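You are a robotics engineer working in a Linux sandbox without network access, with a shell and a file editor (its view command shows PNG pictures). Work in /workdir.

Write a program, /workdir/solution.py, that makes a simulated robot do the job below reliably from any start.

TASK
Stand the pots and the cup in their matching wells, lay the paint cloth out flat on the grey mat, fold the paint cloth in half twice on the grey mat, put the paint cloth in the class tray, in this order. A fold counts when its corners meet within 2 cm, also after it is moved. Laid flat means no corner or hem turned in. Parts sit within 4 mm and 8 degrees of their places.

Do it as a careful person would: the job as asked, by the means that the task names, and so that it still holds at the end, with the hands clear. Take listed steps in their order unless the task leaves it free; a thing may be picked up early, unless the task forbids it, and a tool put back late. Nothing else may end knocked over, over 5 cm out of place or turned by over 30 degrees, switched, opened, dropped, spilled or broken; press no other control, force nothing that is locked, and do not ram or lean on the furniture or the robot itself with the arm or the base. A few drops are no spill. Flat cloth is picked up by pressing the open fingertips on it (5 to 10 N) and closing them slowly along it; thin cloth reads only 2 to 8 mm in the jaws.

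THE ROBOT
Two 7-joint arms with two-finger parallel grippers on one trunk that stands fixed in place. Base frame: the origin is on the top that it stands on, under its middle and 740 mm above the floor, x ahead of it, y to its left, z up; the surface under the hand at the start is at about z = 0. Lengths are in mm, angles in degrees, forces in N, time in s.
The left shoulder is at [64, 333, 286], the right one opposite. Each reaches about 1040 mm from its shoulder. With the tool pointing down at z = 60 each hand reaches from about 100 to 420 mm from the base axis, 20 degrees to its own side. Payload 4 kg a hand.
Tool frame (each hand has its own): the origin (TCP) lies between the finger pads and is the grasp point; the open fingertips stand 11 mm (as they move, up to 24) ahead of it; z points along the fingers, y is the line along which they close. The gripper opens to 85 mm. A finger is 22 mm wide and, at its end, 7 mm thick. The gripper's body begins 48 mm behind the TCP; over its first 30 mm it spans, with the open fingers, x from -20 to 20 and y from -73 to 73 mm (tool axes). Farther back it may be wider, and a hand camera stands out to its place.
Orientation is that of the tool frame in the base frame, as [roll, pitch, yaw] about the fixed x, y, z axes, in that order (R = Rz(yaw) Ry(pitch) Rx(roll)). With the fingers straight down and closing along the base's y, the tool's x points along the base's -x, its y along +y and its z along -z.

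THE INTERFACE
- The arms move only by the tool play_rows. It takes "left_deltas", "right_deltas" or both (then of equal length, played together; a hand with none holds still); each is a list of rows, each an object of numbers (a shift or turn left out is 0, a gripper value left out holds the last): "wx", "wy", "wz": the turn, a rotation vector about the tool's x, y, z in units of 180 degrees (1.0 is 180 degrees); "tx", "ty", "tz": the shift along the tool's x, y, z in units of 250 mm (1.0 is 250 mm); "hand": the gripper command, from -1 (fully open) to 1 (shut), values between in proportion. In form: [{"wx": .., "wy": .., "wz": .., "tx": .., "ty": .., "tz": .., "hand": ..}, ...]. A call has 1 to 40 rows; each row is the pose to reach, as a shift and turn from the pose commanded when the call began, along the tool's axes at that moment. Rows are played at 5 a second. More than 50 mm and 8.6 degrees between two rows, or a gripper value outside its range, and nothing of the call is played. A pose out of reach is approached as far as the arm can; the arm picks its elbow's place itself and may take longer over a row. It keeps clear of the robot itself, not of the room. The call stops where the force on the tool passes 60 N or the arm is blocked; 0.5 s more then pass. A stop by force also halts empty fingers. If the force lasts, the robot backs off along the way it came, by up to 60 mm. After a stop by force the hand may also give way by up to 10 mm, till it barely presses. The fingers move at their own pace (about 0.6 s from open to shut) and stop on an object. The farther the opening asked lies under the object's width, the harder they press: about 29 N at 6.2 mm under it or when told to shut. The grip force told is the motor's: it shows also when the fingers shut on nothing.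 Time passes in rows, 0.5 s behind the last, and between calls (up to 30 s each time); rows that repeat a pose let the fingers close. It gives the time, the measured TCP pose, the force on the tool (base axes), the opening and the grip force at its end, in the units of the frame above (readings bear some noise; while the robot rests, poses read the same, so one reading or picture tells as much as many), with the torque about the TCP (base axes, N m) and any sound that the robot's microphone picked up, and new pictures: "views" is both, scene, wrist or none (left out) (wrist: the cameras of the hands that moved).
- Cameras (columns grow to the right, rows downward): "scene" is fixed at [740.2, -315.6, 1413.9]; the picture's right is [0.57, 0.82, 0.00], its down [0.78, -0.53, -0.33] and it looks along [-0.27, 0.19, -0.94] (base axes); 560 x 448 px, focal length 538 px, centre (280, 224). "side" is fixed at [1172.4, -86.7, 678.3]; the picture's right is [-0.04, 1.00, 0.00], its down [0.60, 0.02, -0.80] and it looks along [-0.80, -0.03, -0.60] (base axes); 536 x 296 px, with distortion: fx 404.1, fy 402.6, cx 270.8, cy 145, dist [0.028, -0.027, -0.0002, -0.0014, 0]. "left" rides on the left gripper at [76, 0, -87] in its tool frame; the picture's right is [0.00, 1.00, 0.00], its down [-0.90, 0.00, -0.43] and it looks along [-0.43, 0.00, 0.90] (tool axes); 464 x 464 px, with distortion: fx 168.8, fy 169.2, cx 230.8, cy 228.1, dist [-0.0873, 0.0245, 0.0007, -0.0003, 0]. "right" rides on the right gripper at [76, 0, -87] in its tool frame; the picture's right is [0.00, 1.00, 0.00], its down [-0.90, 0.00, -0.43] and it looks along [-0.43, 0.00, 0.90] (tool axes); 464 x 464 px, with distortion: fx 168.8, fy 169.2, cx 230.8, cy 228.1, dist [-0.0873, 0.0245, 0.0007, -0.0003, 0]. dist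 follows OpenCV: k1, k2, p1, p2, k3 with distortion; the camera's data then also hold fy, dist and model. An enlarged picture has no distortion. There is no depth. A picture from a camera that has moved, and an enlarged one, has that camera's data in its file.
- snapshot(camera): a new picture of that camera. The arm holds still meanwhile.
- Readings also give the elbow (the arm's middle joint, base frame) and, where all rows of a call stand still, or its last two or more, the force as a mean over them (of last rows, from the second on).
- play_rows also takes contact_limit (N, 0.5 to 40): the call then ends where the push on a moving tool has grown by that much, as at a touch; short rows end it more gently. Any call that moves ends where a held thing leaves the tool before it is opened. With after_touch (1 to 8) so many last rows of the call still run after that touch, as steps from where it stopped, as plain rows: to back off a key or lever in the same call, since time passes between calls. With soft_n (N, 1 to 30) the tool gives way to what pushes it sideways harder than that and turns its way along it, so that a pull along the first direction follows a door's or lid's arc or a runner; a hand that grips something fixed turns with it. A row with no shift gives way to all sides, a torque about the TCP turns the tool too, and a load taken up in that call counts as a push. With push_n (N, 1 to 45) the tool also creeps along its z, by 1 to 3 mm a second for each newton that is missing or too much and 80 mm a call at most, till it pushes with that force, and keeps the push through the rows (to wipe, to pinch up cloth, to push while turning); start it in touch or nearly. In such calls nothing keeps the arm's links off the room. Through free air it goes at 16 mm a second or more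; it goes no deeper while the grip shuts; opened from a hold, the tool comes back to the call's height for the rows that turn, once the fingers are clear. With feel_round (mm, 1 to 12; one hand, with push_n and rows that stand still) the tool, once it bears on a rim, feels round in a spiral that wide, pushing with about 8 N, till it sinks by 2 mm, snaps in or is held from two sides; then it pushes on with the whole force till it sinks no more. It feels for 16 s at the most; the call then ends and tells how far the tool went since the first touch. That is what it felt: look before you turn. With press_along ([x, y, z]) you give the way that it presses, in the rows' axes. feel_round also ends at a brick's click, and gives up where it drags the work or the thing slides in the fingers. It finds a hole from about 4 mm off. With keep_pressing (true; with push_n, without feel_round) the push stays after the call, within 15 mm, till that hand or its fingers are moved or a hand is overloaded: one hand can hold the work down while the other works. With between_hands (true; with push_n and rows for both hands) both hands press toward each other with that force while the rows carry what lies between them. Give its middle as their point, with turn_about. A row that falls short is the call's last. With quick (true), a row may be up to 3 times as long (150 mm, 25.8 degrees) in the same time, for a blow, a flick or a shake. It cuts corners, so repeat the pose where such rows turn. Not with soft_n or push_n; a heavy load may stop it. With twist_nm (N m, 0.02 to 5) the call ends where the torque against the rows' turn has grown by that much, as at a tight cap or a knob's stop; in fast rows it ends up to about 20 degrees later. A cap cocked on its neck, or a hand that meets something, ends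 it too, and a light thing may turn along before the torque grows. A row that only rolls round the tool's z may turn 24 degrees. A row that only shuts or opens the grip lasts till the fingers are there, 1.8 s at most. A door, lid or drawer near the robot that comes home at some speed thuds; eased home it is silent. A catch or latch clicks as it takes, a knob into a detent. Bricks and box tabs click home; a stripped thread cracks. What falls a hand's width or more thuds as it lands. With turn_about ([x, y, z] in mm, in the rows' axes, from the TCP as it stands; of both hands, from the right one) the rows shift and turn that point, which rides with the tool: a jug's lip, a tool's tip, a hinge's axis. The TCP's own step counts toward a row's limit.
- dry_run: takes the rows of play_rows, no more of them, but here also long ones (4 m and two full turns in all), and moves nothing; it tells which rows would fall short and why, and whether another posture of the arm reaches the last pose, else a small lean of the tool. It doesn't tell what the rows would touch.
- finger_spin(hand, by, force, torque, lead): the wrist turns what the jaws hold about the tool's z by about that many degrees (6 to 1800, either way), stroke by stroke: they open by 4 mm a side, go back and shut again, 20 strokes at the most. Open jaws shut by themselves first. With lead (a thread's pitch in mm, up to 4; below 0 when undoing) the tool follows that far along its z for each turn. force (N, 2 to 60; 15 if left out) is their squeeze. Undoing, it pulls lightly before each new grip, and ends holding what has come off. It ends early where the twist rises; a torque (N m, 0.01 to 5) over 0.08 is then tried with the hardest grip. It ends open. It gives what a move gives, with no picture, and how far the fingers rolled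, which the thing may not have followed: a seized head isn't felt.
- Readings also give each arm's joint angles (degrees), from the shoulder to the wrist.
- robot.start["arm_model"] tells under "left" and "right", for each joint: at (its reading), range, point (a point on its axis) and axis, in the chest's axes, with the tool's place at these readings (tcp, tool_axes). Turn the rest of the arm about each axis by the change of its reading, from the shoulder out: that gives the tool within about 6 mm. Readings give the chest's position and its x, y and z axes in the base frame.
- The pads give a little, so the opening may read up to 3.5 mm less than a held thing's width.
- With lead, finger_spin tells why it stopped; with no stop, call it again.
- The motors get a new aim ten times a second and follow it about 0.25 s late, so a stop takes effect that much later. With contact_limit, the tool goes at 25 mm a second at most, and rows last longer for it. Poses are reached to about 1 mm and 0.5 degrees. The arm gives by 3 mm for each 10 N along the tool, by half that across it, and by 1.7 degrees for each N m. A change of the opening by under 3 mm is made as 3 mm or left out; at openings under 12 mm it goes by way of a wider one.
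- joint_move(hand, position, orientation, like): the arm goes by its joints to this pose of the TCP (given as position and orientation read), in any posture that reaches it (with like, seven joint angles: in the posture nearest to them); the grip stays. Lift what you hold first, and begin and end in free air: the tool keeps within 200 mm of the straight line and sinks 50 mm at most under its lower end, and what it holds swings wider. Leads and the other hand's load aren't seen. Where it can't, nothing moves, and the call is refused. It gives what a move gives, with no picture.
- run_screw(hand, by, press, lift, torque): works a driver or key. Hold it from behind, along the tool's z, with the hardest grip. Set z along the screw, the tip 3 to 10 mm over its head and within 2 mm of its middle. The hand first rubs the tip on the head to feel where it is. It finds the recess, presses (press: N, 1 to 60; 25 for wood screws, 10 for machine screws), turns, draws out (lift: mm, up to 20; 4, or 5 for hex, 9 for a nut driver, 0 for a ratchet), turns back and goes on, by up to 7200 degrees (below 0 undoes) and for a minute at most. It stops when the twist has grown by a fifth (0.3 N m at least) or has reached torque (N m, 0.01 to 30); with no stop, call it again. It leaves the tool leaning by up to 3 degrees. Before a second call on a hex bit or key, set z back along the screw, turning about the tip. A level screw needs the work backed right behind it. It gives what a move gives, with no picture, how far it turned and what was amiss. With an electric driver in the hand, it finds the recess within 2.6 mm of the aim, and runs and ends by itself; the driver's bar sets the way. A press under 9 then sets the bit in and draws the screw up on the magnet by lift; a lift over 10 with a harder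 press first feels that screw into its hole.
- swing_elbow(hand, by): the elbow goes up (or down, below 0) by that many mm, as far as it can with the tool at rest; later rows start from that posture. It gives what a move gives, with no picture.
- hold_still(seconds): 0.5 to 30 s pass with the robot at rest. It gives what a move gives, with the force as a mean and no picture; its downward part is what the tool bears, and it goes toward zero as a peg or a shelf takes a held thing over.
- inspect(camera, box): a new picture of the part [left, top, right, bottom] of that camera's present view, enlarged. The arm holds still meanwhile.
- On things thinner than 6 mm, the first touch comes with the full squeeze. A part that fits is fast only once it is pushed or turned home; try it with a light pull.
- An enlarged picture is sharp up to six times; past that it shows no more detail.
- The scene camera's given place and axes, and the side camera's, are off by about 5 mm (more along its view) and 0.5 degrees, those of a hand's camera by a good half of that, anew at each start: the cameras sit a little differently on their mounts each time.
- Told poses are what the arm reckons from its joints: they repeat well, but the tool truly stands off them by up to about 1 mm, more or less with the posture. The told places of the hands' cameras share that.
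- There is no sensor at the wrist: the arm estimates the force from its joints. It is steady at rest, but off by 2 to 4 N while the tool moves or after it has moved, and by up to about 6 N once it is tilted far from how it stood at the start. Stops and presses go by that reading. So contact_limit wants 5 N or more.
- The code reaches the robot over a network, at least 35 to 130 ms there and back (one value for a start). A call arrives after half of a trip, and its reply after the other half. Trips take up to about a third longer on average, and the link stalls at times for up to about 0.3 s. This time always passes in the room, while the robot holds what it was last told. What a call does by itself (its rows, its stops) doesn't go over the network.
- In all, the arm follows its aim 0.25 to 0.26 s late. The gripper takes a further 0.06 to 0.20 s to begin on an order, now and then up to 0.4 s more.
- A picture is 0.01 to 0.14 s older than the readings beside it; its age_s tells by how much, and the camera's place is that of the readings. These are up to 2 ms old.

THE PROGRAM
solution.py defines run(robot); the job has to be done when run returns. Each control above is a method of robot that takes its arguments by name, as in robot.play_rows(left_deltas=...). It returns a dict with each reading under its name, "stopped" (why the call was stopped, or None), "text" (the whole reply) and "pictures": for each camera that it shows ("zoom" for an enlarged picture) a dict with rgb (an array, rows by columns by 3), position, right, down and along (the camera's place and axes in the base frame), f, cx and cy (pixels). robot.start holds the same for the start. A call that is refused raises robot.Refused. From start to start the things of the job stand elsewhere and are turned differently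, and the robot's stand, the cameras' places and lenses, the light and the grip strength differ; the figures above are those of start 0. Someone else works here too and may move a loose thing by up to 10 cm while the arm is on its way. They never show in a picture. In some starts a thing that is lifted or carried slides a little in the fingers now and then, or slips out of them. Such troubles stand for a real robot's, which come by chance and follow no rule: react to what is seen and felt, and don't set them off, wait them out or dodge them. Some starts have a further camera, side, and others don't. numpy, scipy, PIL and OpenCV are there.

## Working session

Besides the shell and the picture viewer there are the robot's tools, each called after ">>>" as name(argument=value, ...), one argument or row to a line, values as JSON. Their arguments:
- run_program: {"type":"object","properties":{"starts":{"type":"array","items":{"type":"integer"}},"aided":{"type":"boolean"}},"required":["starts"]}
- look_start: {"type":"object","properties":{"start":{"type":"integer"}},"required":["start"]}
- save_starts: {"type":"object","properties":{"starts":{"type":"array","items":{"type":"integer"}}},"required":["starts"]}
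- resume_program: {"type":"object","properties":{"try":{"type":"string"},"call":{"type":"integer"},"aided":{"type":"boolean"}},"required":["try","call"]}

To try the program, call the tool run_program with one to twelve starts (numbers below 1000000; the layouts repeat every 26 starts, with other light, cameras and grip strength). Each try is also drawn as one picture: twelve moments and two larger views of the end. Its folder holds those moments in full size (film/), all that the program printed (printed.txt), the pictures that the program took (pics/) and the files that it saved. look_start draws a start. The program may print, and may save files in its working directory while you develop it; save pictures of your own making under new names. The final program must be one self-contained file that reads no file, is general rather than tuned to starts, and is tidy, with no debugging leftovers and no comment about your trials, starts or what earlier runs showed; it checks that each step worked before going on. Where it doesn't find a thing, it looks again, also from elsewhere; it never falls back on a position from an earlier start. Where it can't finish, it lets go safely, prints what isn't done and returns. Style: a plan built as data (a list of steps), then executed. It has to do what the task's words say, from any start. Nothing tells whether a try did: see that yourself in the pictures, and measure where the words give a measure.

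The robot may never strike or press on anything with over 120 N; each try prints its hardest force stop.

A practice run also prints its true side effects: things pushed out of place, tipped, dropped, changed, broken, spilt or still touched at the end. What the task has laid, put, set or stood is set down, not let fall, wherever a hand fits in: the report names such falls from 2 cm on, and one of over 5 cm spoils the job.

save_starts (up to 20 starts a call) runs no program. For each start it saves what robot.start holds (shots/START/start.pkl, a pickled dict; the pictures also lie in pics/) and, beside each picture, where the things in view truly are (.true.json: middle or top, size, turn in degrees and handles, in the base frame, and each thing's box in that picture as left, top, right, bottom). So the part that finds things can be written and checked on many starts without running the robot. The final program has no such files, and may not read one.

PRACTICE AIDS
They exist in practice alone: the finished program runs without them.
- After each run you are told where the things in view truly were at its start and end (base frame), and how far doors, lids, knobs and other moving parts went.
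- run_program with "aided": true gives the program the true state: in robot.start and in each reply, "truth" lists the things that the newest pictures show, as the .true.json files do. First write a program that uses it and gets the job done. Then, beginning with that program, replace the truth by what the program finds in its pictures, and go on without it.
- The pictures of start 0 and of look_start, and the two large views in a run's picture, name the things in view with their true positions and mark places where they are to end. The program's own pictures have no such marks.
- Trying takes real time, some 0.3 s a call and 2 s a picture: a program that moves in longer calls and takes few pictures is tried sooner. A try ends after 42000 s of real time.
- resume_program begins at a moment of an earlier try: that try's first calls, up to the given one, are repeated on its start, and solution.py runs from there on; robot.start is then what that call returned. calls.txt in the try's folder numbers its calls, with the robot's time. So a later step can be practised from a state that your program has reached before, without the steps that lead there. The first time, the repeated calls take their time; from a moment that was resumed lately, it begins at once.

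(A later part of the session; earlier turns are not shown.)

View /workdir/v/a.png

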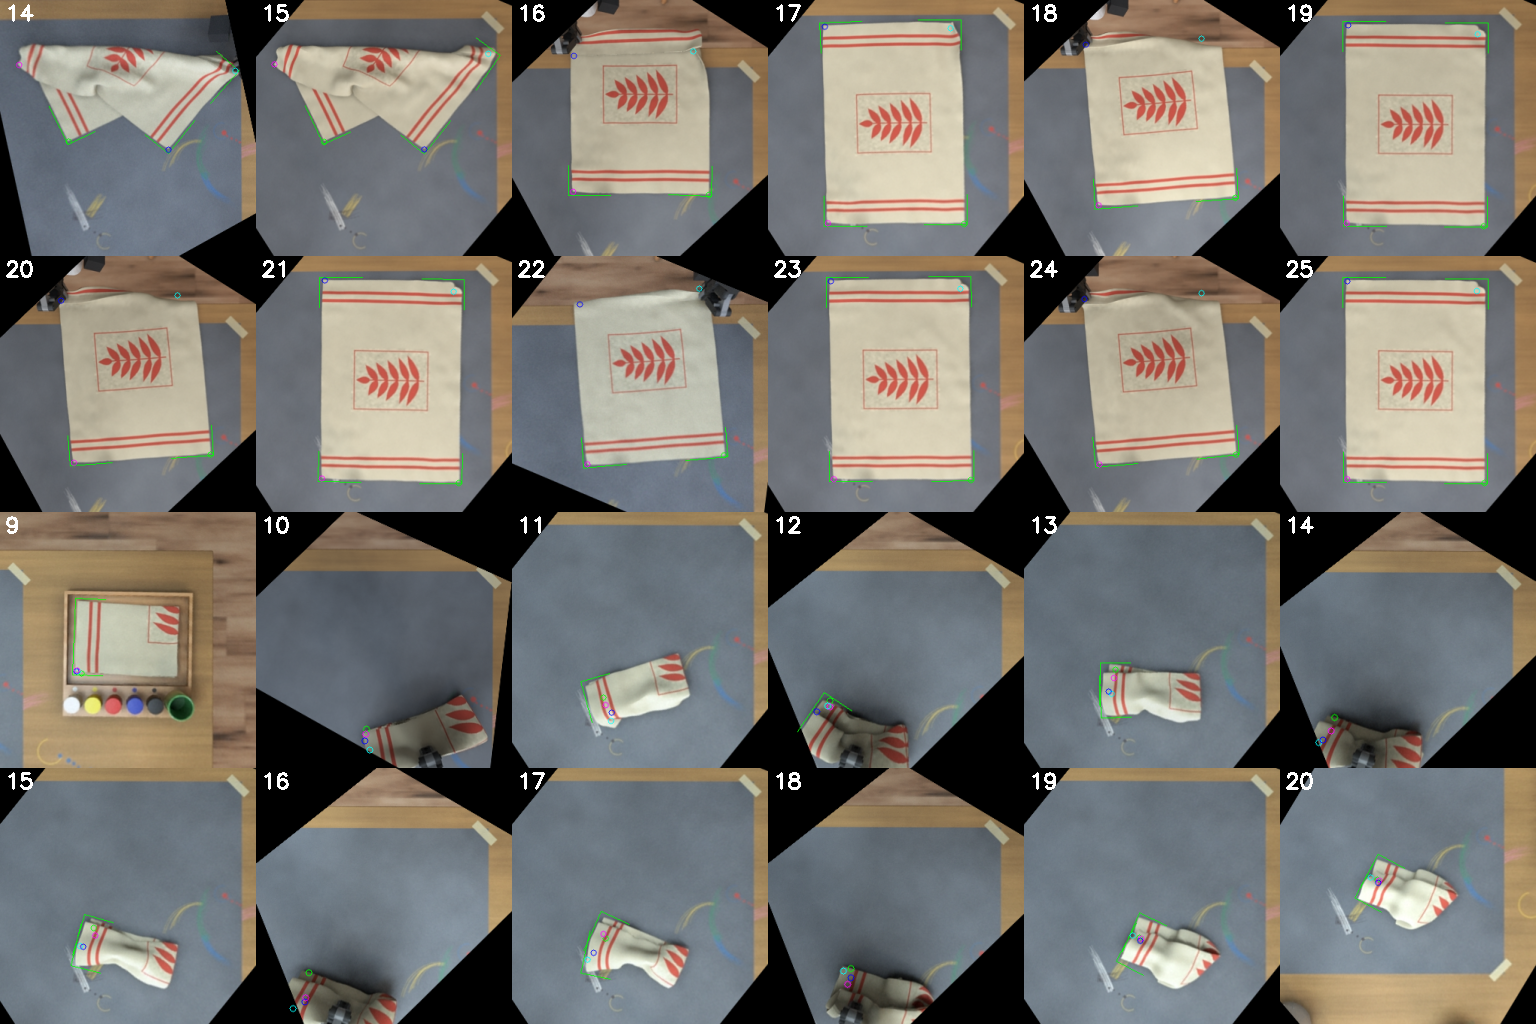

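```bash
cd /workdir && wc -l src/*.py && cat build.sh && cat src/g_work.py
```

```text
   263 src/a_motion.py
   121 src/b_camera.py
   255 src/c_rigid.py
   462 src/d_pots.py
    18 src/e1.py
    46 src/e10.py
   135 src/e11.py
    19 src/e12.py
    36 src/e13.py
    73 src/e14.py
    19 src/e15.py
    26 src/e16.py
    18 src/e17.py
    69 src/e18.py
    15 src/e19.py
    14 src/e2.py
    71 src/e20.py
   119 src/e20f.py
    68 src/e21.py
    12 src/e22.py
    15 src/e23.py
    16 src/e24.py
    74 src/e24f.py
    14 src/e25.py
    72 src/e25f.py
    15 src/e3.py
     8 src/e4.py
   102 src/e5.py
    68 src/e6.py
   105 src/e7.py
    79 src/e8.py
   130 src/e9.py
   242 src/f_sight.py
   317 src/g_hands.py
   481 src/g_work.py
    58 src/h_plan.py
    61 src/x_base.py
    48 src/x_dev.py
    48 src/x_exp.py
    63 src/x_lab.py
  3875 total
#!/bin/sh
cd /workdir/src && cat a_motion.py b_camera.py c_rigid.py d_pots.py $(ls f_*.py g_*.py 2>/dev/null) x_dev.py $([ $1 = h_plan ] || echo x_exp.py) $1.py > ../solution.py && cd .. && python3 -c "import solution"


HEM_INSET, RIDGE_INSET, TIP_INSET = 15.0, 44.0, 48.0
OVERHANG, MAT_MARGIN = 10.0, 28.0
OUTWARD = {"left": np.array([0.0, 1.0]), "right": np.array([0.0, -1.0])}
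AHEAD = np.array([1.0, 0.0])
KITE_HANG, WIDEST_SPAN = 425.0, 440.0
ONE_LAYER = 3.4
SCOOP = 28.0
MEETING = 19.5

Span = collections.namedtuple("Span", "bias length limit")
SPANS = {"long": Span(0.0, LONG - 2 * HEM_INSET, LONG - 5), "short": Span(90.0, SHORT - 2 * HEM_INSET, SHORT - 5),
         "long or diagonal": Span(10.0, 360.0, WIDEST_SPAN)}
Fold = collections.namedtuple("Fold", "width length doubled insets reach slack")
FIRST_FOLD = Fold(SHORT, LONG, False, (14.0, 14.0), 510.0, (18.0, 11.0))
SECOND_FOLD = Fold(LONG, SHORT / 2, True, (15.0, 20.0), 640.0, (MEETING, MEETING))


def corner_pinch(corner, span=SPANS["long"]):
    """A pinch at a corner that makes a pleat along one of its hems and keeps off its very tip."""
    if not corner.side:
        return Pinch(corner.place(TIP_INSET, 0), corner.course)
    if span.bias < 45:
        return Pinch(corner.place(HEM_INSET, RIDGE_INSET), corner.course + 90)
    return Pinch(corner.place(RIDGE_INSET, HEM_INSET), corner.course)


def trailing(points, course, length=130.0):
    """The points, each with the turn that cloth of this course makes as it is trailed through them."""
    path, turn = [(points[0], 0.0)], 0.0
    for start, end in zip(points, points[1:]):
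        askew = math.radians(wrap(heading(end - start) - course - turn))
        turn += math.degrees(askew - 2 * math.atan(math.tan(askew / 2) * math.exp(-norm((end - start)[:2]) / length)))
        path.append((end, turn))
    return path


class ClothWork:
    """Lays the cloth flat, folds it twice and puts it in the tray.

    The table's far edge serves as a smoother: a corner that hangs over it and is drawn back can't turn in."""

    def __init__(self, rig, pots):
        self.rig, self.pots, self.hands = rig, pots, ClothHands(rig)
        self.mat = None
        self.place = None
        self.laid = None
        self.depth = SHORT
        self.missed = []
        self.grips = {}
        self.repairs = 0
        self.stacked = False
        self.hangs_short = False
        self.sighted = None
        self.quad = None

    def note_tray(self):
        self.hands.tray, self.hands.posts = self.pots.tray, np.vstack([ROBOT_POSTS, self.pots.posts(None)[2:]])

    def find_mat(self):
        self.place = self.pots.cloth[:, :2].mean(axis=0)
        self.note_tray()
        rough = find_mat(self.rig.view("scene"))
        centre = rough.centre if rough else np.array([400.0, 100.0])
        for hand, shift in (("right", (140, -40)), ("right", (200, -150)), ("left", (140, 40))):
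            self.hands.hover(hand, centre + shift, 400)
            self.mat = find_mat(self.rig.view(hand))
            log("MAT", self.mat)  #D
            if self.mat and self.mat.edge:
                return
        raise Trouble("the grey mat and the table's edge weren't found")

    def lane(self, leeway):
        """The y at which both hands work best, at most this far from the mat's middle."""
        return float(np.clip(0, self.mat.centre[1] - leeway, self.mat.centre[1] + leeway))

    @property
    def middle(self):
        return self.lane(45)

    def on_mat(self, quad):
        return bool((np.abs(quad - self.mat.centre) < MAT_SIZE / 2).all())

    def on_table(self, xy):
        """Whether both fingers of a pinch at this place find the table under them."""
        return xy[0] < self.mat.edge - 35 and xy[1] > self.pots.tray.centre[1] - 90

    def sight(self, hand, place, radius, height=1.0):
        sight = ClothSight(self.hands.look(hand, place, radius), place, radius + 40, height, self.pots.tray.holds(place))
        report(self, sight, hand)  #D
        return sight

    def find_cloth(self, radius=290.0, height=1.0):
        """A sight of the whole cloth: where it was left, or else anywhere on the table."""
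        for place in np.array([self.place, self.mat.centre, (280, -330), (480, -330), (300, 330), (230, 0)], float):
            sight = self.sight("right" if place[1] < 300 else "left", place, radius, height)
            if sight.centre is not None and (sight.cut_off or norm(sight.centre - place) > 0.4 * radius):
                sight = self.sight("right" if sight.centre[1] < 300 else "left", sight.centre, radius, height)
            if sight.centre is not None:
                self.place = sight.centre
                return sight
        raise Trouble("the cloth wasn't found")

    def doubt(self, corner):
        """What speaks against pinching at a corner."""
        return 200 * (1 - corner.sure) + 70 * sum(norm(corner.xy - xy) < 30 for xy in self.missed[1:])

    def take(self, plan, corners):
        """Pinches as planned and notes how each corner sits in its hand, and how good a hold that is."""
        for hand, corner in corners.items():
            self.grips[hand] = corner._replace(course=corner.course - plan.poses[hand].yaw)
            self.missed.append(corner.xy)
        self.hands.pinch(plan)
        self.missed, self.laid = [], None
        for hand in self.hands.held:
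            flaw = 0.3 * (self.rig.gap(hand) > ONE_LAYER) if hand in corners else 0.15
            self.grips[hand] = self.grips[hand]._replace(score=self.grips[hand].score - flaw)

    def in_hand(self, hand):
        """The corner that a hand holds, as it is turned now."""
        grip = self.grips[hand]
        return grip._replace(xy=self.hands.tip(hand)[:2], course=grip.course + self.rig.pose(hand).yaw)

    @property
    def keeper(self):
        """The hand with the better hold."""
        return max(self.hands.held, key=lambda hand: self.grips[hand].score)

    def trail_moves(self, hand, corner, pinches, start, cost=0.0):
        """Moves that let the cloth hang by one corner beyond the table's edge and trail it onto the mat.

        Cloth that hangs short is trailed low, so that its far end comes to lie well away from the hand."""
        side = OUTWARD[hand][1]
        length, low = (310, 35) if self.hangs_short else (375, 150)
        lane = self.middle + 50 if hand == "right" else max(-50, self.mat.centre[1] - 170)
        twists = (0,) if pinches else (0, 50, -50, 100, -100, 160, -160)
        for veer, pull, lap, twist in itertools.product((20, 10, 0), (0, 110, 220, 330), (-360, 0, 360), twists):
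            way = along(180 - side * veer)
            brink = np.array([self.mat.edge + 80, lane])
            end = brink + way * (length + (brink[0] - self.mat.far + 10) / -way[0])
            turn = wrap(heading(-way) - corner.side * 30 - corner.course) + lap + twist
            middle = np.array([self.mat.centre[0], brink[1]])
            high = KITE_HANG + 65
            trail = [at(middle, high), at(brink, high), at(brink, low), at((brink + end) / 2, low), at(end, low)]
            over = start[:2] + pull * unit(middle - start[:2])
            path = [(at(start, start[2] + 40), 0), (at(start[:2] + (over - start[:2]) / 3, max(start[2] + 40, 220)), 0),
                    (at(over, high), turn / 3)] + [(point, turn) for point in trail]
            if abs(turn) < 270:
                effort = 0.4 * (20 - veer) + 0.03 * pull + 0.08 * abs(turn) + 0.5 * abs(twist)
                yield Move(cost + effort, pinches, {hand: path}, (corner, way))

    def trail(self, plan):
        self.hands.carry(plan, 0, 1, speed=100)
        self.hands.carry(plan, 1, 5, rest=2)
        self.hands.carry(plan, 5, speed=160)
        (hand,) = plan.ways
        self.place = self.hands.tip(hand)[:2] - (190 if self.hangs_short else 240) * plan.move.note[1]
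        self.laid = "trailed"

    def take_corner(self, sight):
        """Trails the cloth by an open corner, or else by what sticks out most, so that a far corner comes to lie open.

        A stack would stay folded if it were held by its corners: it is taken lightly by the middle of its top layer."""
        corners, moves, self.hangs_short = sight.corners[:3] + sight.tips()[:5], [], self.stacked
        if self.stacked:
            corners = [Corner(sight.middle - TIP_INSET * along(course), course, 0, 0.0, 1.0) for course in range(0, 360, 45)]
        for corner, span, hand in itertools.product(corners, ("long", "short"), HANDS):
            pinch = corner_pinch(corner, SPANS[span])._replace(force=5.0 if self.stacked else 8.0)
            if (corner.side or span == "long") and self.on_table(pinch.xy):
                cost = self.doubt(corner) + 40 * (span == "short")
                moves += self.trail_moves(hand, corner, {hand: pinch}, at(pinch.xy, 0), cost)
        self.stacked = False
        plan = self.hands.plan(moves)
        self.take(plan, {hand: plan.move.note[0] for hand in plan.poses})
        self.stacked = self.rig.gap(self.keeper) > 2 * ONE_LAYER
        self.trail(plan)

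    def trail_again(self):
        """Lets the cloth hang from the better hold alone and trails it onto the mat."""
        keeper = self.keeper
        if other(keeper) in self.hands.held:
            self.hands.release([other(keeper)])
        self.hands.go(self.hands.approach({}))
        self.trail(self.hands.plan(self.trail_moves(keeper, self.in_hand(keeper), {}, self.hands.tip(keeper))))

    def drape(self, span, end, low=12.0):
        """Each hand's points that sweep cloth, held taut over this span, over the mat as far as x = end."""
        hang = 345.0 if span < 300 else 226.0 if span < 390 else 200.0
        sweep = [(1.25 * hang + 60, hang + 22), (1.05 * hang, hang - 3), (0.7 * hang, 0.88 * hang),
                 (0.35 * hang, 0.62 * hang), (0.13 * hang, 0.3 * hang), (0, low)]
        return {hand: [at((max(end - back, 260), self.middle) + OUTWARD[hand] * span / 2, z) for back, z in sweep]
                for hand in HANDS}

    def spread_moves(self, corners, kind, cost):
        """Moves that pinch these corners and hold the cloth up between both hands.

        One hand rises first, so that no part of the cloth stays lying across the line between them."""
        span = SPANS[kind]
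        pinches = {hand: corner_pinch(corner, span) for hand, corner in corners.items()}
        if not all(self.on_table(pinch.xy) for pinch in pinches.values()):
            return
        grips = {hand: corners.get(hand) or self.in_hand(hand) for hand in HANDS}
        starts = {hand: at(pinches[hand].xy, 0) if hand in pinches else self.hands.tip(hand) for hand in HANDS}
        near = min(norm(starts["left"] - starts["right"]) - 10, span.length - 25)
        drape = self.drape(span.length, self.mat.edge + OVERHANG)
        first = max(HANDS, key=lambda hand: grips[hand].score - (hand in pinches))
        twists = [(0,) if hand in pinches and grips[hand].side else (0, 35, -35, 70, -70) for hand in HANDS]
        for laps, twist in itertools.product(itertools.product((0, -360, 360), repeat=2), itertools.product(*twists)):
            turns = {hand: wrap(heading(-OUTWARD[hand]) - grips[hand].side * span.bias - grips[hand].course) + lap + by
                     for hand, lap, by in zip(HANDS, laps, twist)}
            if max(map(abs, turns.values())) < 200:
                paths = {}
                for hand, start in starts.items():
                    high = at((400, self.middle) + OUTWARD[hand] * near / 2, 400 if span.bias > 45 else 340)
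                    steep = at((400, self.middle) + OUTWARD[hand] * 70, KITE_HANG - 0.75 * near * (hand != first))
                    lifted = at(start, max(start[2], 35))
                    paths[hand] = [(lifted, 0), ((lifted + steep) / 2, turns[hand] / 3), (steep, 2 * turns[hand] / 3)]
                    paths[hand] += [(point, turns[hand]) for point in [high] + drape[hand]]
                effort = 0.2 * sum(map(abs, turns.values())) + 1.5 * sum(map(abs, twist))
                yield Move(cost + effort, pinches, paths, (corners, kind))

    def spread(self, moves):
        """Holds the cloth taut between both hands and lays it down; the hand with the better hold keeps it.

        A hem is laid over the table's edge. Anything else would slide off there, and is laid on the mat."""
        plan = self.hands.plan(moves)
        corners, kind = plan.move.note
        self.take(plan, corners)
        self.hands.carry(plan, 0, 1, speed=100)
        self.hands.carry(plan, 1, 4, speed=170, rest=1)
        self.stacked = self.hangs_short = False
        span = self.hands.stretch(SPANS[kind].limit) - 8
        log("SPAN", kind, round(span + 8), {h: round(self.grips[h].score, 2) for h in HANDS}); peek(self, "hang")  #D
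        hem = all(self.grips[hand].side for hand in HANDS) and min(abs(span + 24 - side) for side in (LONG, SHORT)) < 13
        if not hem and span < 300:
            return self.trail_again()
        end = self.mat.edge + OVERHANG if hem else self.mat.far - 105
        paths = {hand: [(point, 0) for point in points] for hand, points in self.drape(span, end, 12 if hem else 35).items()}
        ways = follow({hand: self.rig.pose(hand) for hand in HANDS}, paths)
        if not ways:
            raise NoWay("the hands found no way to lay the cloth down")
        self.hands.go({hand: way[:1] for hand, way in ways.items()}, speed=140, rest=2)
        self.hands.go({hand: way[1:] for hand, way in ways.items()}, speed=130)
        peek(self, "edge")  #D
        self.depth = LONG if span < 300 else SHORT
        self.place = np.array([end - self.depth / 2 + 25, self.middle])
        self.hands.release([other(self.keeper)], AHEAD, OPEN_WIDE)
        self.laid = "over the edge" if hem else "on the mat"

    def take_hem(self, sight):
        """Spreads the cloth by a hem that lies open from end to end; tells whether there was one.

        A corner that is turned in is taken along to the table's edge, with either face down in turn."""
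        moves = []
        for first, second, length in sight.hems():
            for left, right in ((first, second), (second, first)):
                flips = wrap(heading(sight.centre - left.xy) - heading(right.xy - left.xy)) > 0
                cost = 200 * (2 - left.score - right.score) + 20 * (length == SHORT) + 10 * flips
                if sight.share < 0.85 and length == LONG:
                    cost += 150 + min(left.xy[0], right.xy[0]) - sight.places()[:, 0].min()
                if sight.frame:
                    cost += 300 * (min(left.tip, right.tip) > 0.85) + 150 * (flips != self.repairs % 2)
                kind = "long" if length == LONG else "short"
                moves += self.spread_moves({"left": left, "right": right}, kind, cost)
        self.repairs += bool(sight.frame)
        try:
            self.spread(moves)
        except NoWay:
            if self.hands.held:
                raise
            return False
        return True

    def take_next(self):
        """While one hand keeps its hold, the other takes the far corner of a trail, or of doubled cloth the side
        corner that sticks out most: that one lies on top. If a short hem lies open, both hands are freed for it."""
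        keeper, trailed = self.keeper, self.laid == "trailed"
        hand, held = other(keeper), self.hands.tip(keeper)[:2]
        sight = self.sight(hand, self.place, 190 if trailed else 250)
        if self.laid == "over the edge" and sight.share > 0.6:
            return self.draw_back(sight)
        if self.laid == "on the mat":
            peaks = sorted(sight.corners, key=lambda corner: corner.xy[0])[:1]
            if (sight.share > 0.78 or any(length == SHORT for _, _, length in sight.hems())
                    or any(abs(wrap(heading(held - peak.xy) - peak.course - 90 * peak.side)) < 30 for peak in peaks)):
                return self.hands.release([keeper], AHEAD, OPEN_WIDE)
        corners = [corner for corner in sight.corners + sight.tips()
                   if corner.xy[0] < self.mat.edge - 12 and norm(corner_pinch(corner).xy - held) > 150]
        self.hangs_short = trailed and not corners
        merits = [4 * norm(held - corner.xy) if trailed else -1.5 * corner.xy[0] for corner in corners]
        moves = []
        for corner, merit in zip(corners, merits):
            cost = self.doubt(corner) + max(max(merits) - merit - 100 * trailed, 0)
            moves += self.spread_moves({hand: corner}, "long or diagonal", cost)
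        return self.spread(moves)

    def draw_back(self, sight):
        """Pins the cloth's near side, lets its held side hang over the table's edge, and draws it onto the mat."""
        keeper, places, ways = self.keeper, sight.places(28), {}
        near = self.mat.far - MAT_MARGIN - self.depth
        for hand in (other(keeper), keeper):
            pin = places[np.argmax(places @ (0.6 * OUTWARD[hand] - AHEAD))] + (6, 0) - 14 * OUTWARD[hand]
            if hand == keeper:
                self.hands.release([keeper], AHEAD, OPEN_WIDE)
            ways[hand] = self.hands.pin(hand, pin, min(near + 34 - pin[0], -90) * AHEAD)
        peek(self, "over")  #D
        self.hands.go(ways, speed=70, rest=1, pressing=True)
        self.hands.unpin()
        self.place = np.array([near + self.depth / 2, sight.centre[1]])

    def free_idle_hands(self):
        """Lifts the hands that hold nothing off the table."""
        self.hands.held = {hand for hand in self.hands.held if self.rig.gap(hand) > 0.35}
        self.hands.pinning.clear()
        low = [hand for hand in HANDS if hand not in self.hands.held and self.hands.tip(hand)[2] < 60]
        if low:
            self.hands.release(low)

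    def let_go(self):
        """Sets down on the mat whatever the hands still hold."""
        self.free_idle_hands()
        tips = {hand: self.hands.tip(hand) for hand in self.hands.held}
        if tips:
            aside = self.hands.approach({})
            if aside:
                self.rig.move(aside)
            middle = np.mean(list(tips.values()), axis=0)
            self.place = np.array([self.mat.centre[0] + 20, self.middle])
            high = KITE_HANG if len(tips) == 1 else 260
            stages = [at(middle, max(middle[2], high)), at(self.place + (90, 0), high), at(self.place - (110, 0), 15)]
            ways = follow({hand: self.rig.pose(hand) for hand in tips},
                          {hand: [(stage + at(tip - middle, 0), 0) for stage in stages] for hand, tip in tips.items()})
            self.rig.move(ways or {hand: self.rig.pose(hand).but(z=60) for hand in tips}, speed=150)
            self.hands.release(list(tips))

    def withdraw(self):
        """Lets go of the cloth and takes both hands out of the way."""
        self.let_go()
        aside = self.hands.approach({})
        if aside:
            self.rig.move(aside)

    def is_flat(self):
        self.sighted = self.find_cloth()
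        self.quad = np.array([corner.xy for corner in self.sighted.frame])
        return self.sighted.lies_flat() and self.on_mat(self.quad)

    def lay_flat(self):
        """Works the cloth from hold to hold till it is seen to lie flat on the mat."""
        mishaps = 0
        for _ in range(60):
            try:
                if not self.hands.held:
                    if self.is_flat():
                        log("FLAT", self.rig.now["t"], self.rig.open)  #D
                        return
                    if self.stacked or not self.take_hem(self.sighted):
                        self.take_corner(self.sighted)
                    mishaps = 0
                elif self.laid:
                    self.take_next()
                    mishaps = 0
                else:
                    self.trail_again()
            except Mishap as mishap:
                log("MISHAP", mishap)  #D
                self.free_idle_hands()
                mishaps += 1
                if mishaps > 1 or isinstance(mishap, NoWay):
                    self.laid = None
                if mishaps > 2 or self.stacked:
                    self.let_go()
                    mishaps = 0
        raise Trouble("the cloth wouldn't lie flat")

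    def fold(self, fold):
        """Pinches the middle of the cloth's first and third side, lifts it so that it hangs doubled beyond the
        table's edge, and draws it onto the mat."""
        self.stacked = True
        ends = (self.quad[[0, 2]] + self.quad[[1, 3]]) / 2
        across = heading(self.quad[1] + self.quad[2] - self.quad[0] - self.quad[3])
        line = unit(ends[1] - ends[0])
        pinches = [Pinch(ends[0] + fold.insets[0] * line, across), Pinch(ends[1] - fold.insets[1] * line, across)]
        if fold.doubled: log("HEM", ends.round(1).tolist(), "true", self.rig.C.round(1).tolist())  #D
        back = -40 * line * fold.doubled
        middle, hang = ends.mean(axis=0) + back, (fold.width - PINCH_GAP) / 2 + 3
        brink, ridge = self.mat.edge + 40, min(self.mat.far - MAT_MARGIN, fold.reach) - hang
        lane = self.lane(120 if fold.doubled else 45)
        points = [np.array([x, lane, z]) for x, z in ((middle[0], hang + 35), (brink, hang + 35), (brink, 35),
                                                      (ridge + 45, 28), (ridge, 18))]
        moves = []
        for order in (HANDS, HANDS[::-1]):
            turn = wrap(heading(OUTWARD[order[1]]) - heading(line))
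            paths = {}
            for hand, pinch in zip(order, pinches):
                offset = pinch.xy + back - middle
                turned = [at(norm(offset) * along(heading(offset) + share * turn), 0) for share in (0.25, 0.5, 0.75, 1)]
                paths[hand] = [(at(middle + offset, z), 0) for z in (30 + 20 * fold.doubled, hang + 35)]
                paths[hand] += [(at(middle, hang + 35) + by, turn * (k + 1) / 4) for k, by in enumerate(turned[:3])]
                paths[hand] += [(point + turned[3], turn) for point in points]
            if abs(turn) < 120 and (turn > 0 or not fold.doubled):
                moves.append(Move(0.2 * abs(turn), dict(zip(order, pinches)), paths))
        plan = self.hands.plan(moves)
        if fold.doubled:
            self.hands.pinch_doubled(plan, next(iter(plan.poses)), back)
        else:
            self.hands.pinch(plan)
        self.hands.carry(plan, 0, 1, speed=80)
        peek(self, "foldlift", at(ends[1] + back, 35), 70)  #D
        self.hands.carry(plan, 1, 7, speed=130, rest=1)
        peek(self, "foldhang", at((brink, lane), hang / 2 + 35), 0.3 * LONG + 0.2 * fold.length)  #D
        self.hands.carry(plan, 7, speed=100)
        self.place = np.array([ridge + hang - fold.width / 4, lane])
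        peek(self, "foldlaid", at(self.place, 10), 0.3 * LONG + 0.2 * fold.length)  #D
        self.hands.release(HANDS, -AHEAD, OPEN_AND_SMOOTH)

    def shows_fold(self, fold, height, inward=AHEAD):
        """Looks at the folded cloth and notes its outline, beginning with the crease, from which the cloth runs inward.
        Tells whether it is the half of what was folded, with the layers' corners meeting."""
        sight = self.find_cloth(math.hypot(fold.length, fold.width / 2) / 2 + 50, height)
        self.quad = min((np.roll(sight.outline(), k, axis=0) for k in range(4)), key=lambda quad: (quad[:2] @ inward).sum())
        excess = sides_of(self.quad) - [fold.length, fold.width / 2] * 2
        filled = sight.share * LONG * SHORT / cv2.contourArea(self.quad.astype(np.float32))
        log("FOLDED excess", excess.round(1), round(sight.share, 3), round(filled, 3), "TRUE", mismatch(self.rig))  #D
        if (excess > fold.slack * 2).any() or excess.min() < -12 or abs(filled - 1) > 0.05:
            return False
        if fold.doubled: log("EST", round(sight.mismatch(self.quad), 1), getattr(sight, "parts", None))  #D
        return not fold.doubled or sight.mismatch(self.quad) < MEETING

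    def fold_once(self):
        self.quad = np.roll(self.quad, 1, axis=0)
        self.fold(FIRST_FOLD)

    def is_folded_once(self):
        return self.shows_fold(FIRST_FOLD, 2) and self.on_mat(self.quad)

    def fold_twice(self):
        self.fold(SECOND_FOLD)

    def is_folded_twice(self):
        return self.shows_fold(SECOND_FOLD, 4) and self.on_mat(self.quad)

    def put_in_tray(self):
        """Takes the middle of the last crease and trails the cloth over the tray's wall into the tray.

        The other hand pins the open corners meanwhile, or the grip would draw the top layer out of place."""
        self.pots.check_tray()
        self.note_tray()
        tray, crease = self.pots.tray, self.quad[:2].mean(axis=0)
        inward = unit(self.quad.mean(axis=0) - crease)
        start, (u, _) = crease + SCOOP * inward, Tray.BAY
        end = SCOOP - norm(self.quad.mean(axis=0) - crease)

        def path(swerve):
            points = [at(start - 8 * inward, 25), at(start + (swerve - 25, -50), 42), at(start + (swerve - 15, -115), 55)]
            points += [at(tray.place((u, v)), z) for v, z in ((160, 75), (90, 75), (0, 45), (end + 25, 30), (end, 24))]
            return [(at(start + inward, 25), 0.0)] + trailing(points, heading(-inward))

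        paths = [path(swerve) for swerve in range(-40, 81, 10)]
        pinch = Pinch(crease + (SCOOP + 4 - PINCH_GAP / 2) * inward, heading(inward), 6.0)
        plan = self.hands.plan([Move(10 * abs(wrap(heading(-inward) + path[-1][1] + 90 - tray.yaw)),
                                     {"right": pinch}, {"right": path}) for path in paths])
        log("TRAYPATH", [(p.round().tolist(), round(t)) for p, t in plan.move.paths["right"]][1:])  #D
        corner = self.quad[3] + 30 * (unit(self.quad[2] - self.quad[3]) - inward)
        self.hands.pin("left", corner, layers=4, lean=22 * OUTWARD["left"])
        self.hands.scoop(plan, inward)
        peek(self, "scooped", at(start, 10), 90)  #D
        self.hands.carry(plan, 0, 1, speed=80)
        peek(self, "traylift", at(start, 10), 90)  #D
        self.hands.unpin()
        self.hands.carry(plan, 1, 4, speed=90)
        peek(self, "trayturn", at(start + (30, -50), 20), 130)  #D
        self.hands.carry(plan, 4, speed=90)
        peek(self, "trayin", at(tray.place((u, 0)), 20), 130)  #D
        self.hands.release(["right"], along(tray.yaw - 90), OPEN_OVER_WALL)
        self.place = tray.place(Tray.BAY)

    def is_in_tray(self):
        tray = self.pots.tray
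        return self.shows_fold(SECOND_FOLD, Tray.FLOOR + 4, tray.axes[1]) and tray.holds(self.quad, 10)
```

```bash
cd /workdir && cat src/g_hands.py
```

```text
TIP = tip_ahead(0)
PINCH_GAP = 50.0
LAYER = 1.2
HOVER = 6.0
OPEN = ((0, 0, 20), (0, 1, 45), (0, 2, 45), (8, 8, 45), (14, 25, 45), (14, 60, 45))
OPEN_WIDE = ((0, 0, 20), (0, 1, 60), (0, 2, 60), (8, 8, 60), (14, 25, 60), (14, 60, 60))
OPEN_AND_SMOOTH = ((0, 0, 20), (0, 0, 40), (12, -3, 40), (26, -3, 40), (34, 4, 40), (36, 25, 40), (36, 60, 40))
OPEN_OVER_WALL = ((4, 0, 18), (12, 0, 30), (22, 1, 30), (30, 8, 30), (32, 50, 30))
Pinch = collections.namedtuple("Pinch", "xy across force", defaults=(8.0,))
Move = collections.namedtuple("Move", "cost pinches paths note", defaults=(None,))
Plan = collections.namedtuple("Plan", "cost poses ways move")


class Mishap(Exception):
    """Something that went wrong with the cloth and is put right by starting afresh."""


class NoWay(Mishap):
    """A move that the arms can't make."""


def tip_pose(point, yaw, lean):
    pose = Pose((0, 0, 0), yaw, lean)
    return pose.but(p=point - TIP * pose.axes[:, 2])


def tip_of(pose):
    return pose.p + TIP * pose.axes[:, 2]


def pressed(pose, gap, depth):
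    """The pose with the fingertips, at this opening, that much lower than the shut ones were."""
    return pose.shifted((TIP - tip_ahead(gap)) * pose.axes[:, 2] - depth * UP)


def easy(hand, pose):
    """Whether the arm reaches the pose with room to move on in any direction."""
    joints, spare = posture(hand, pose)
    return spare > 9 and joints[3] > 34


def eased(hand, point, yaw, apart=(0.0, 0.0)):
    """The pose with the fingertips at a point that leans as little as the arm's joints allow, or None.

    An upright upper arm lets the elbow wander, so that is worth some more lean."""
    outward, found = unit(point[:2] - SHOULDER[hand][:2]), None
    for lean in sorted(range(-72, 49, 6), key=abs):
        pose = tip_pose(point, yaw, apart + lean * outward)
        if found and abs(lean) > norm(found.lean - apart) + 20:
            break
        if easy(hand, pose):
            if posture(hand, pose)[0][1] > 5:
                return pose
            found = found or pose
    return found


def raised(hand, pose, height=110.0):
    """The pose with the fingertips lifted to at least this height."""
    tip = tip_of(pose)
    return pose if tip[2] > height else eased(hand, at(tip, height), pose.yaw, pose.lean) or pose.but(z=height + TIP)


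def leans_apart(points):
    """How each of two hands that work close together leans away from the other."""
    if len(points) < 2:
        return {hand: np.zeros(2) for hand in points}
    between = (points["left"][:2] - points["right"][:2])
    lean = unit(between) * np.clip((230 - norm(between)) / 6, 0, 20)
    return {"left": lean, "right": -lean}


def follow(starts, paths):
    """Each hand's poses along its path of (fingertip point, turn since the start), or None."""
    ways = {hand: [] for hand in paths}
    for stage in zip(*paths.values()):
        aparts = leans_apart({hand: point for hand, (point, _) in zip(paths, stage)})
        for hand, (point, turn) in zip(paths, stage):
            ways[hand].append(eased(hand, point, starts[hand].yaw + turn, aparts[hand]))
            if ways[hand][-1] is None:
                return None
    return ways


def camera_over(hand, place, height, aside=(0.0, 0.0)):
    """Poses in which the hand's camera looks down on a place, from that far to the side of it."""
    outward = unit(place - SHOULDER[hand][:2])
    slant = unit(aside) * math.degrees(math.atan2(norm(aside), height))
    options = []
    for lean, turn, beyond in itertools.product(range(-40, 31, 10), (180, 130, 230, 90, 270), range(-210, 141, 70)):
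        pose = Pose((0, 0, 0), heading(outward) + turn, slant + lean * outward)
        pose = pose.but(p=at(place + aside + beyond * outward, height) - pose.axes @ CAMERA_ON_TOOL)
        if easy(hand, pose):
            upright = max(10 - posture(hand, pose)[0][1], 0)
            options.append((3 * abs(lean) + 0.2 * abs(turn - 180) + abs(beyond) + 20 * upright, pose))
    return [pose for _, pose in sorted(options, key=lambda option: option[0])]


class ClothHands:
    """Pinches cloth with one hand or both, carries it and lets it go."""

    def __init__(self, rig):
        self.rig = rig
        self.held = set()
        self.pinning = set()
        self.posts = ROBOT_POSTS
        self.tray = None

    def tip(self, hand):
        return tip_of(self.rig.pose(hand))

    def approach(self, goals):
        """Ways through the air to these poses; a hand that is neither sent nor busy goes out of the way."""
        ways = {}
        for hand in set(HANDS) - self.held - self.pinning:
            here, goal = self.rig.pose(hand), goals.get(hand, PARK[hand])
            if hand in goals or norm(here.p - goal.p) > 30:
                lifted = raised(hand, here)
                ways[hand] = [lifted] + swing(hand, lifted, raised(hand, goal)) + [goal]
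        count = max(map(len, ways.values()), default=0)
        return {hand: way[:-1] + way[-1:] * (count + 1 - len(way)) for hand, way in ways.items()}

    def go(self, ways, **options):
        """Moves along the ways; a stop, or cloth that has left the fingers, is a mishap."""
        stopped = ways and self.rig.move(ways, **options)
        lost = {hand for hand in self.held if self.rig.gap(hand) < 0.35}
        self.held -= lost
        if lost or stopped:
            raise Mishap(f"the cloth left the {lost.pop()} hand" if lost else stopped)

    def hover(self, hand, place, height):
        """Brings the hand's camera over a place, clear of the other hand."""
        self.reset_elbows()
        keeper, aside = self.rig.pose(other(hand)), np.zeros(2)
        if other(hand) in self.held:
            aside = unit(place - keeper.p[:2]) * max(230 - norm(place - keeper.p[:2]), 0)
        for pose in camera_over(hand, place, height, aside):
            if other(hand) not in self.held or room_between(pose, keeper) > 50:
                return self.go(self.approach({hand: pose}), gap=FULL_GAP, rest=1, views="wrist")
        raise NoWay("no hand can look at the cloth")

    def look(self, hand, place, radius):
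        self.hover(hand, place, 60 + 1.55 * radius)
        view = self.rig.zoom(hand, place, radius)
        self.reset_elbows()
        return view

    def reset_elbows(self, limit=50):
        """A free arm whose elbow has wandered far to the side goes out of the way and takes it up again."""
        for hand in set(HANDS) - self.held:
            if abs(self.rig.now[hand + "_joint angles"][2]) > limit:
                self.go(self.approach({hand: PARK[hand]}))
                self.rig.reset_elbow(hand, PARK[hand], limit)

    def pinch_pose(self, hand, pinch, yaw, apart):
        """The pose in which both fingertips bear alike, or None."""
        least, ground = apart @ along(yaw), Tray.FLOOR * self.tray.holds(pinch.xy)
        for tilt in sorted(range(-48, 49, 6), key=lambda tilt: abs(tilt - least)):
            point = at(pinch.xy, ground + 11 * abs(math.sin(math.radians(tilt))))
            pose = wound(hand, tip_pose(point, yaw, tilt * along(yaw)))
            if easy(hand, pose) and clearance(pose, PINCH_GAP, self.posts) > 8:
                return pose
        return None

    def plan(self, moves):
        """The easiest of these moves that the robot can play, if need be with its elbows set right."""
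        moves = sorted(moves, key=lambda move: move.cost)
        plan = self.easiest(moves, 0)
        if moves and not plan:
            self.reset_elbows(12)
            plan = self.easiest(moves, 150)
        if not plan:
            raise NoWay("the hands found no way to take the cloth")
        return plan

    def easiest(self, moves, leeway):
        plans = []
        for move in moves:
            if len(plans) >= 6 and move.cost > sorted(plan.cost for plan in plans)[2] + leeway:
                break
            places = {hand: move.pinches[hand].xy if hand in move.pinches else self.tip(hand) for hand in move.paths}
            for sides in itertools.product((-90, 90), repeat=len(move.pinches)):
                poses = {hand: self.pinch_pose(hand, pinch, pinch.across + side, leans_apart(places)[hand])
                         for (hand, pinch), side in zip(move.pinches.items(), sides)}
                starts = {hand: poses.get(hand, self.rig.pose(hand)) for hand in move.paths}
                ways = None if None in poses.values() else follow(starts, move.paths)
                if ways:
                    strain = self.strain({hand: [starts[hand]] + ways[hand] for hand in ways})
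                    plans.append(Plan(move.cost + strain, poses, ways, move))
        failed = collections.Counter()
        for plan in sorted(plans, key=lambda plan: plan.cost):
            start = tuple((hand, *pose.p.round(), round(pose.yaw)) for hand, pose in plan.poses.items())
            if plan.cost < 1000 and failed[start] < (3 if start else 12) and failed.total() < 12:
                log("  plan", len(plans), round(plan.cost), round(plan.move.cost), plan.move.note, {h: (round(p.yaw), p.lean.round().tolist()) for h, p in plan.poses.items()})  #D
                if self.playable(plan):
                    return plan
                failed[start] += 1
        return None

    def playable(self, plan):
        before = self.approach({hand: pose.shifted(45 * UP) for hand, pose in plan.poses.items()})
        counts = [max(map(len, part.values()), default=0) for part in (before, plan.ways)]
        whole = {}
        for hand in {*before, *plan.ways}:
            way = before.get(hand, [self.rig.pose(hand)] * counts[0]) or [self.rig.pose(hand)]
            way = way + [plan.poses.get(hand, way[-1])]
            whole[hand] = way + plan.ways.get(hand, way[-1:] * counts[1])
        count = min(map(len, whole.values()))
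        return self.rig.reachable({hand: way[-count:] for hand, way in whole.items()})

    def strain(self, ways):
        """What speaks against these ways: leans, far turns of the wrists, and hands or arms in each other's way."""
        cost = 0.0
        for hand, way in ways.items():
            cost += norm(way[0].lean) + np.mean([norm(pose.lean) for pose in way]) + norm(way[-1].lean)
            cost += 0.05 * abs(way[0].yaw - self.rig.pose(hand).yaw)
            cost += 0.3 * max(max(-pose.p[1] * np.sign(SHOULDER[hand][1]) + 0.3 * pose.p[2] for pose in way) - 300, 0)
            cost += 0.3 * max(max(abs(pose.yaw - azimuth(hand, pose) - 180) for pose in way) - 120, 0)
        if len(ways) == 2:
            pairs = list(zip(ways["left"], ways["right"]))
            cost += 0.5 * max(max(right.p[1] - left.p[1] + 40 for left, right in pairs), 0)
            room = min(room_between(*pair) for pair in pairs)
            cost += max(50 - room, 0) + 1000 * (room < 8)
        return cost

    def press(self, tracks):
        """Plays rows of (pose, gap) that keep the fingertips on the table."""
        stopped = self.rig.play(tracks, pressing=True)
        if stopped:
            raise Mishap(stopped)

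    def touch_down(self, plan, hovering=None):
        """Sets the open fingertips on the cloth; returns how deep each hand must go to press with its pinch's force."""
        self.go(self.approach({hand: pose.shifted(45 * UP) for hand, pose in plan.poses.items()}), gap=PINCH_GAP)
        self.press({hand: [(pressed(pose, PINCH_GAP, min(depth, -HOVER if hand == hovering else 2)), PINCH_GAP)
                           for depth in (-25, -12, -6, -2, 1, 2, 2, 2)] for hand, pose in plan.poses.items()})
        return {hand: 2 + np.clip(0.6 * (pinch.force - self.rig.now[hand + "_ft_force"][2]), -1, 8)
                for hand, pinch in plan.move.pinches.items()}

    def close(self, poses, depths, toward=np.zeros(2)):
        """Closes the fingers slowly, with their tips kept at these depths. The one on the side "toward" stands still."""
        gaps = (PINCH_GAP, PINCH_GAP, *np.linspace(PINCH_GAP, 13, 7)[1:], 0)
        self.held |= set(poses)
        self.press({hand: [(pressed(pose, gap, depths[hand]).shifted(at(toward * (PINCH_GAP - max(gap, 8)) / 2, 0)), gap)
                           for gap in gaps] for hand, pose in poses.items()})
        log("PINCH", {h: (self.rig.gap(h), round(self.rig.now[h + "_ft_force"][2]), round(depths[h], 1)) for h in poses})  #D
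        self.go({})

    def pinch(self, plan):
        """Presses the open fingertips on the cloth and closes them along it."""
        self.close(plan.poses, self.touch_down(plan))

    def pinch_doubled(self, plan, at_crease, back):
        """Pinches doubled cloth at its crease and at its open side.

        There a pinch may leave the lower layer behind. So the crease is pinched first and drawn back, which raises
        both layers between the other hand's fingers."""
        at_hem = other(at_crease)
        crease, hem = plan.poses[at_crease], plan.poses[at_hem]
        self.close({at_crease: crease}, self.touch_down(plan, at_hem))
        shares = (0, 0.25, 0.5, 0.75, 1, 1)
        self.press({at_crease: [(crease.shifted(at(share * back, 20 * min(0.5 + 2 * share, 1))), None) for share in shares],
                    at_hem: [(pressed(hem, PINCH_GAP, -HOVER).shifted(at(share * back, 0)), PINCH_GAP) for share in shares]})
        peek(self, "tent", at(tip_of(hem)[:2] + back, 12), 45)  #D
        self.close({at_hem: hem.shifted(at(back, 0))}, {at_hem: -HOVER - 2})
        peek(self, "shut", at(tip_of(hem)[:2] + back, 12), 45)  #D

    def scoop(self, plan, inward):
        """Takes all layers of a stack at its crease: one finger holds it down, the other scrapes in under it."""
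        poses = {hand: tip_pose(tip_of(pose) + 4.5 * UP, pose.yaw, pose.lean - 6 * inward) for hand, pose in plan.poses.items()}
        self.close(poses, self.touch_down(plan._replace(poses=poses)), inward)

    def carry(self, plan, first, last=None, **options):
        self.go({hand: way[first:last] for hand, way in plan.ways.items()}, **options)

    def stretch(self, limit):
        """Moves the hands apart till the cloth between them is taut; returns their distance."""
        between = self.tip("left") - self.tip("right")
        step = unit(between) * max(limit - norm(between), 2) / 2
        self.rig.move({hand: self.rig.pose(hand).shifted(sign * step) for hand, sign in zip(HANDS, (1, -1))},
                      speed=25, contact_limit=6)
        self.go({})
        return norm(self.tip("left") - self.tip("right"))

    def release(self, hands, forward=(0.0, 0.0), steps=OPEN):
        """Opens the fingers and tips what they held over to the front, by steps of (forward, up, gap)."""
        self.held -= set(hands)
        self.rig.play({hand: [(self.rig.pose(hand).shifted(at(np.multiply(forward, away), up)), gap)
                              for away, up, gap in steps] for hand in hands})

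    def pin(self, hand, place, shift=np.zeros(2), layers=1, lean=np.zeros(2)):
        """Presses the shut fingertips on the cloth; returns the way along which they can draw it by this shift."""
        for turn in (0, 40, -40, 90, -90):
            yaw = wound(hand, Pose(at(place, TIP), self.rig.pose(hand).yaw + turn)).yaw
            way = [eased(hand, at(place + share * shift, layers * LAYER - 3), yaw, lean) for share in (0, 0.5, 1)]
            if None not in way:
                way = [pose.shifted(np.abs(pose.axes[2, :2]) @ (11, 7) * UP) for pose in way]
                self.go(self.approach({hand: way[0].shifted(12 * UP)}), gap=0)
                self.go({hand: way[0]}, speed=25, pressing=True)
                self.pinning.add(hand)
                return way[1:]
        raise NoWay("the hands found no way to pin the cloth")

    def unpin(self):
        """Lifts the fingertips that pin the cloth."""
        ways = {hand: [self.rig.origin(hand).shifted(up * UP) for up in (10, 50)] for hand in self.pinning}
        self.pinning.clear()
        self.go(ways)


def room_between(left, right):
    """The least room between the two hands."""
    balls = hand_balls(50)
    centres = [pose.p + balls[:, :3] @ pose.axes.T for pose in (left, right)]
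    return float((np.linalg.norm(centres[0][:, None] - centres[1], axis=2) - balls[:, 3:] - balls[:, 3]).min())
```

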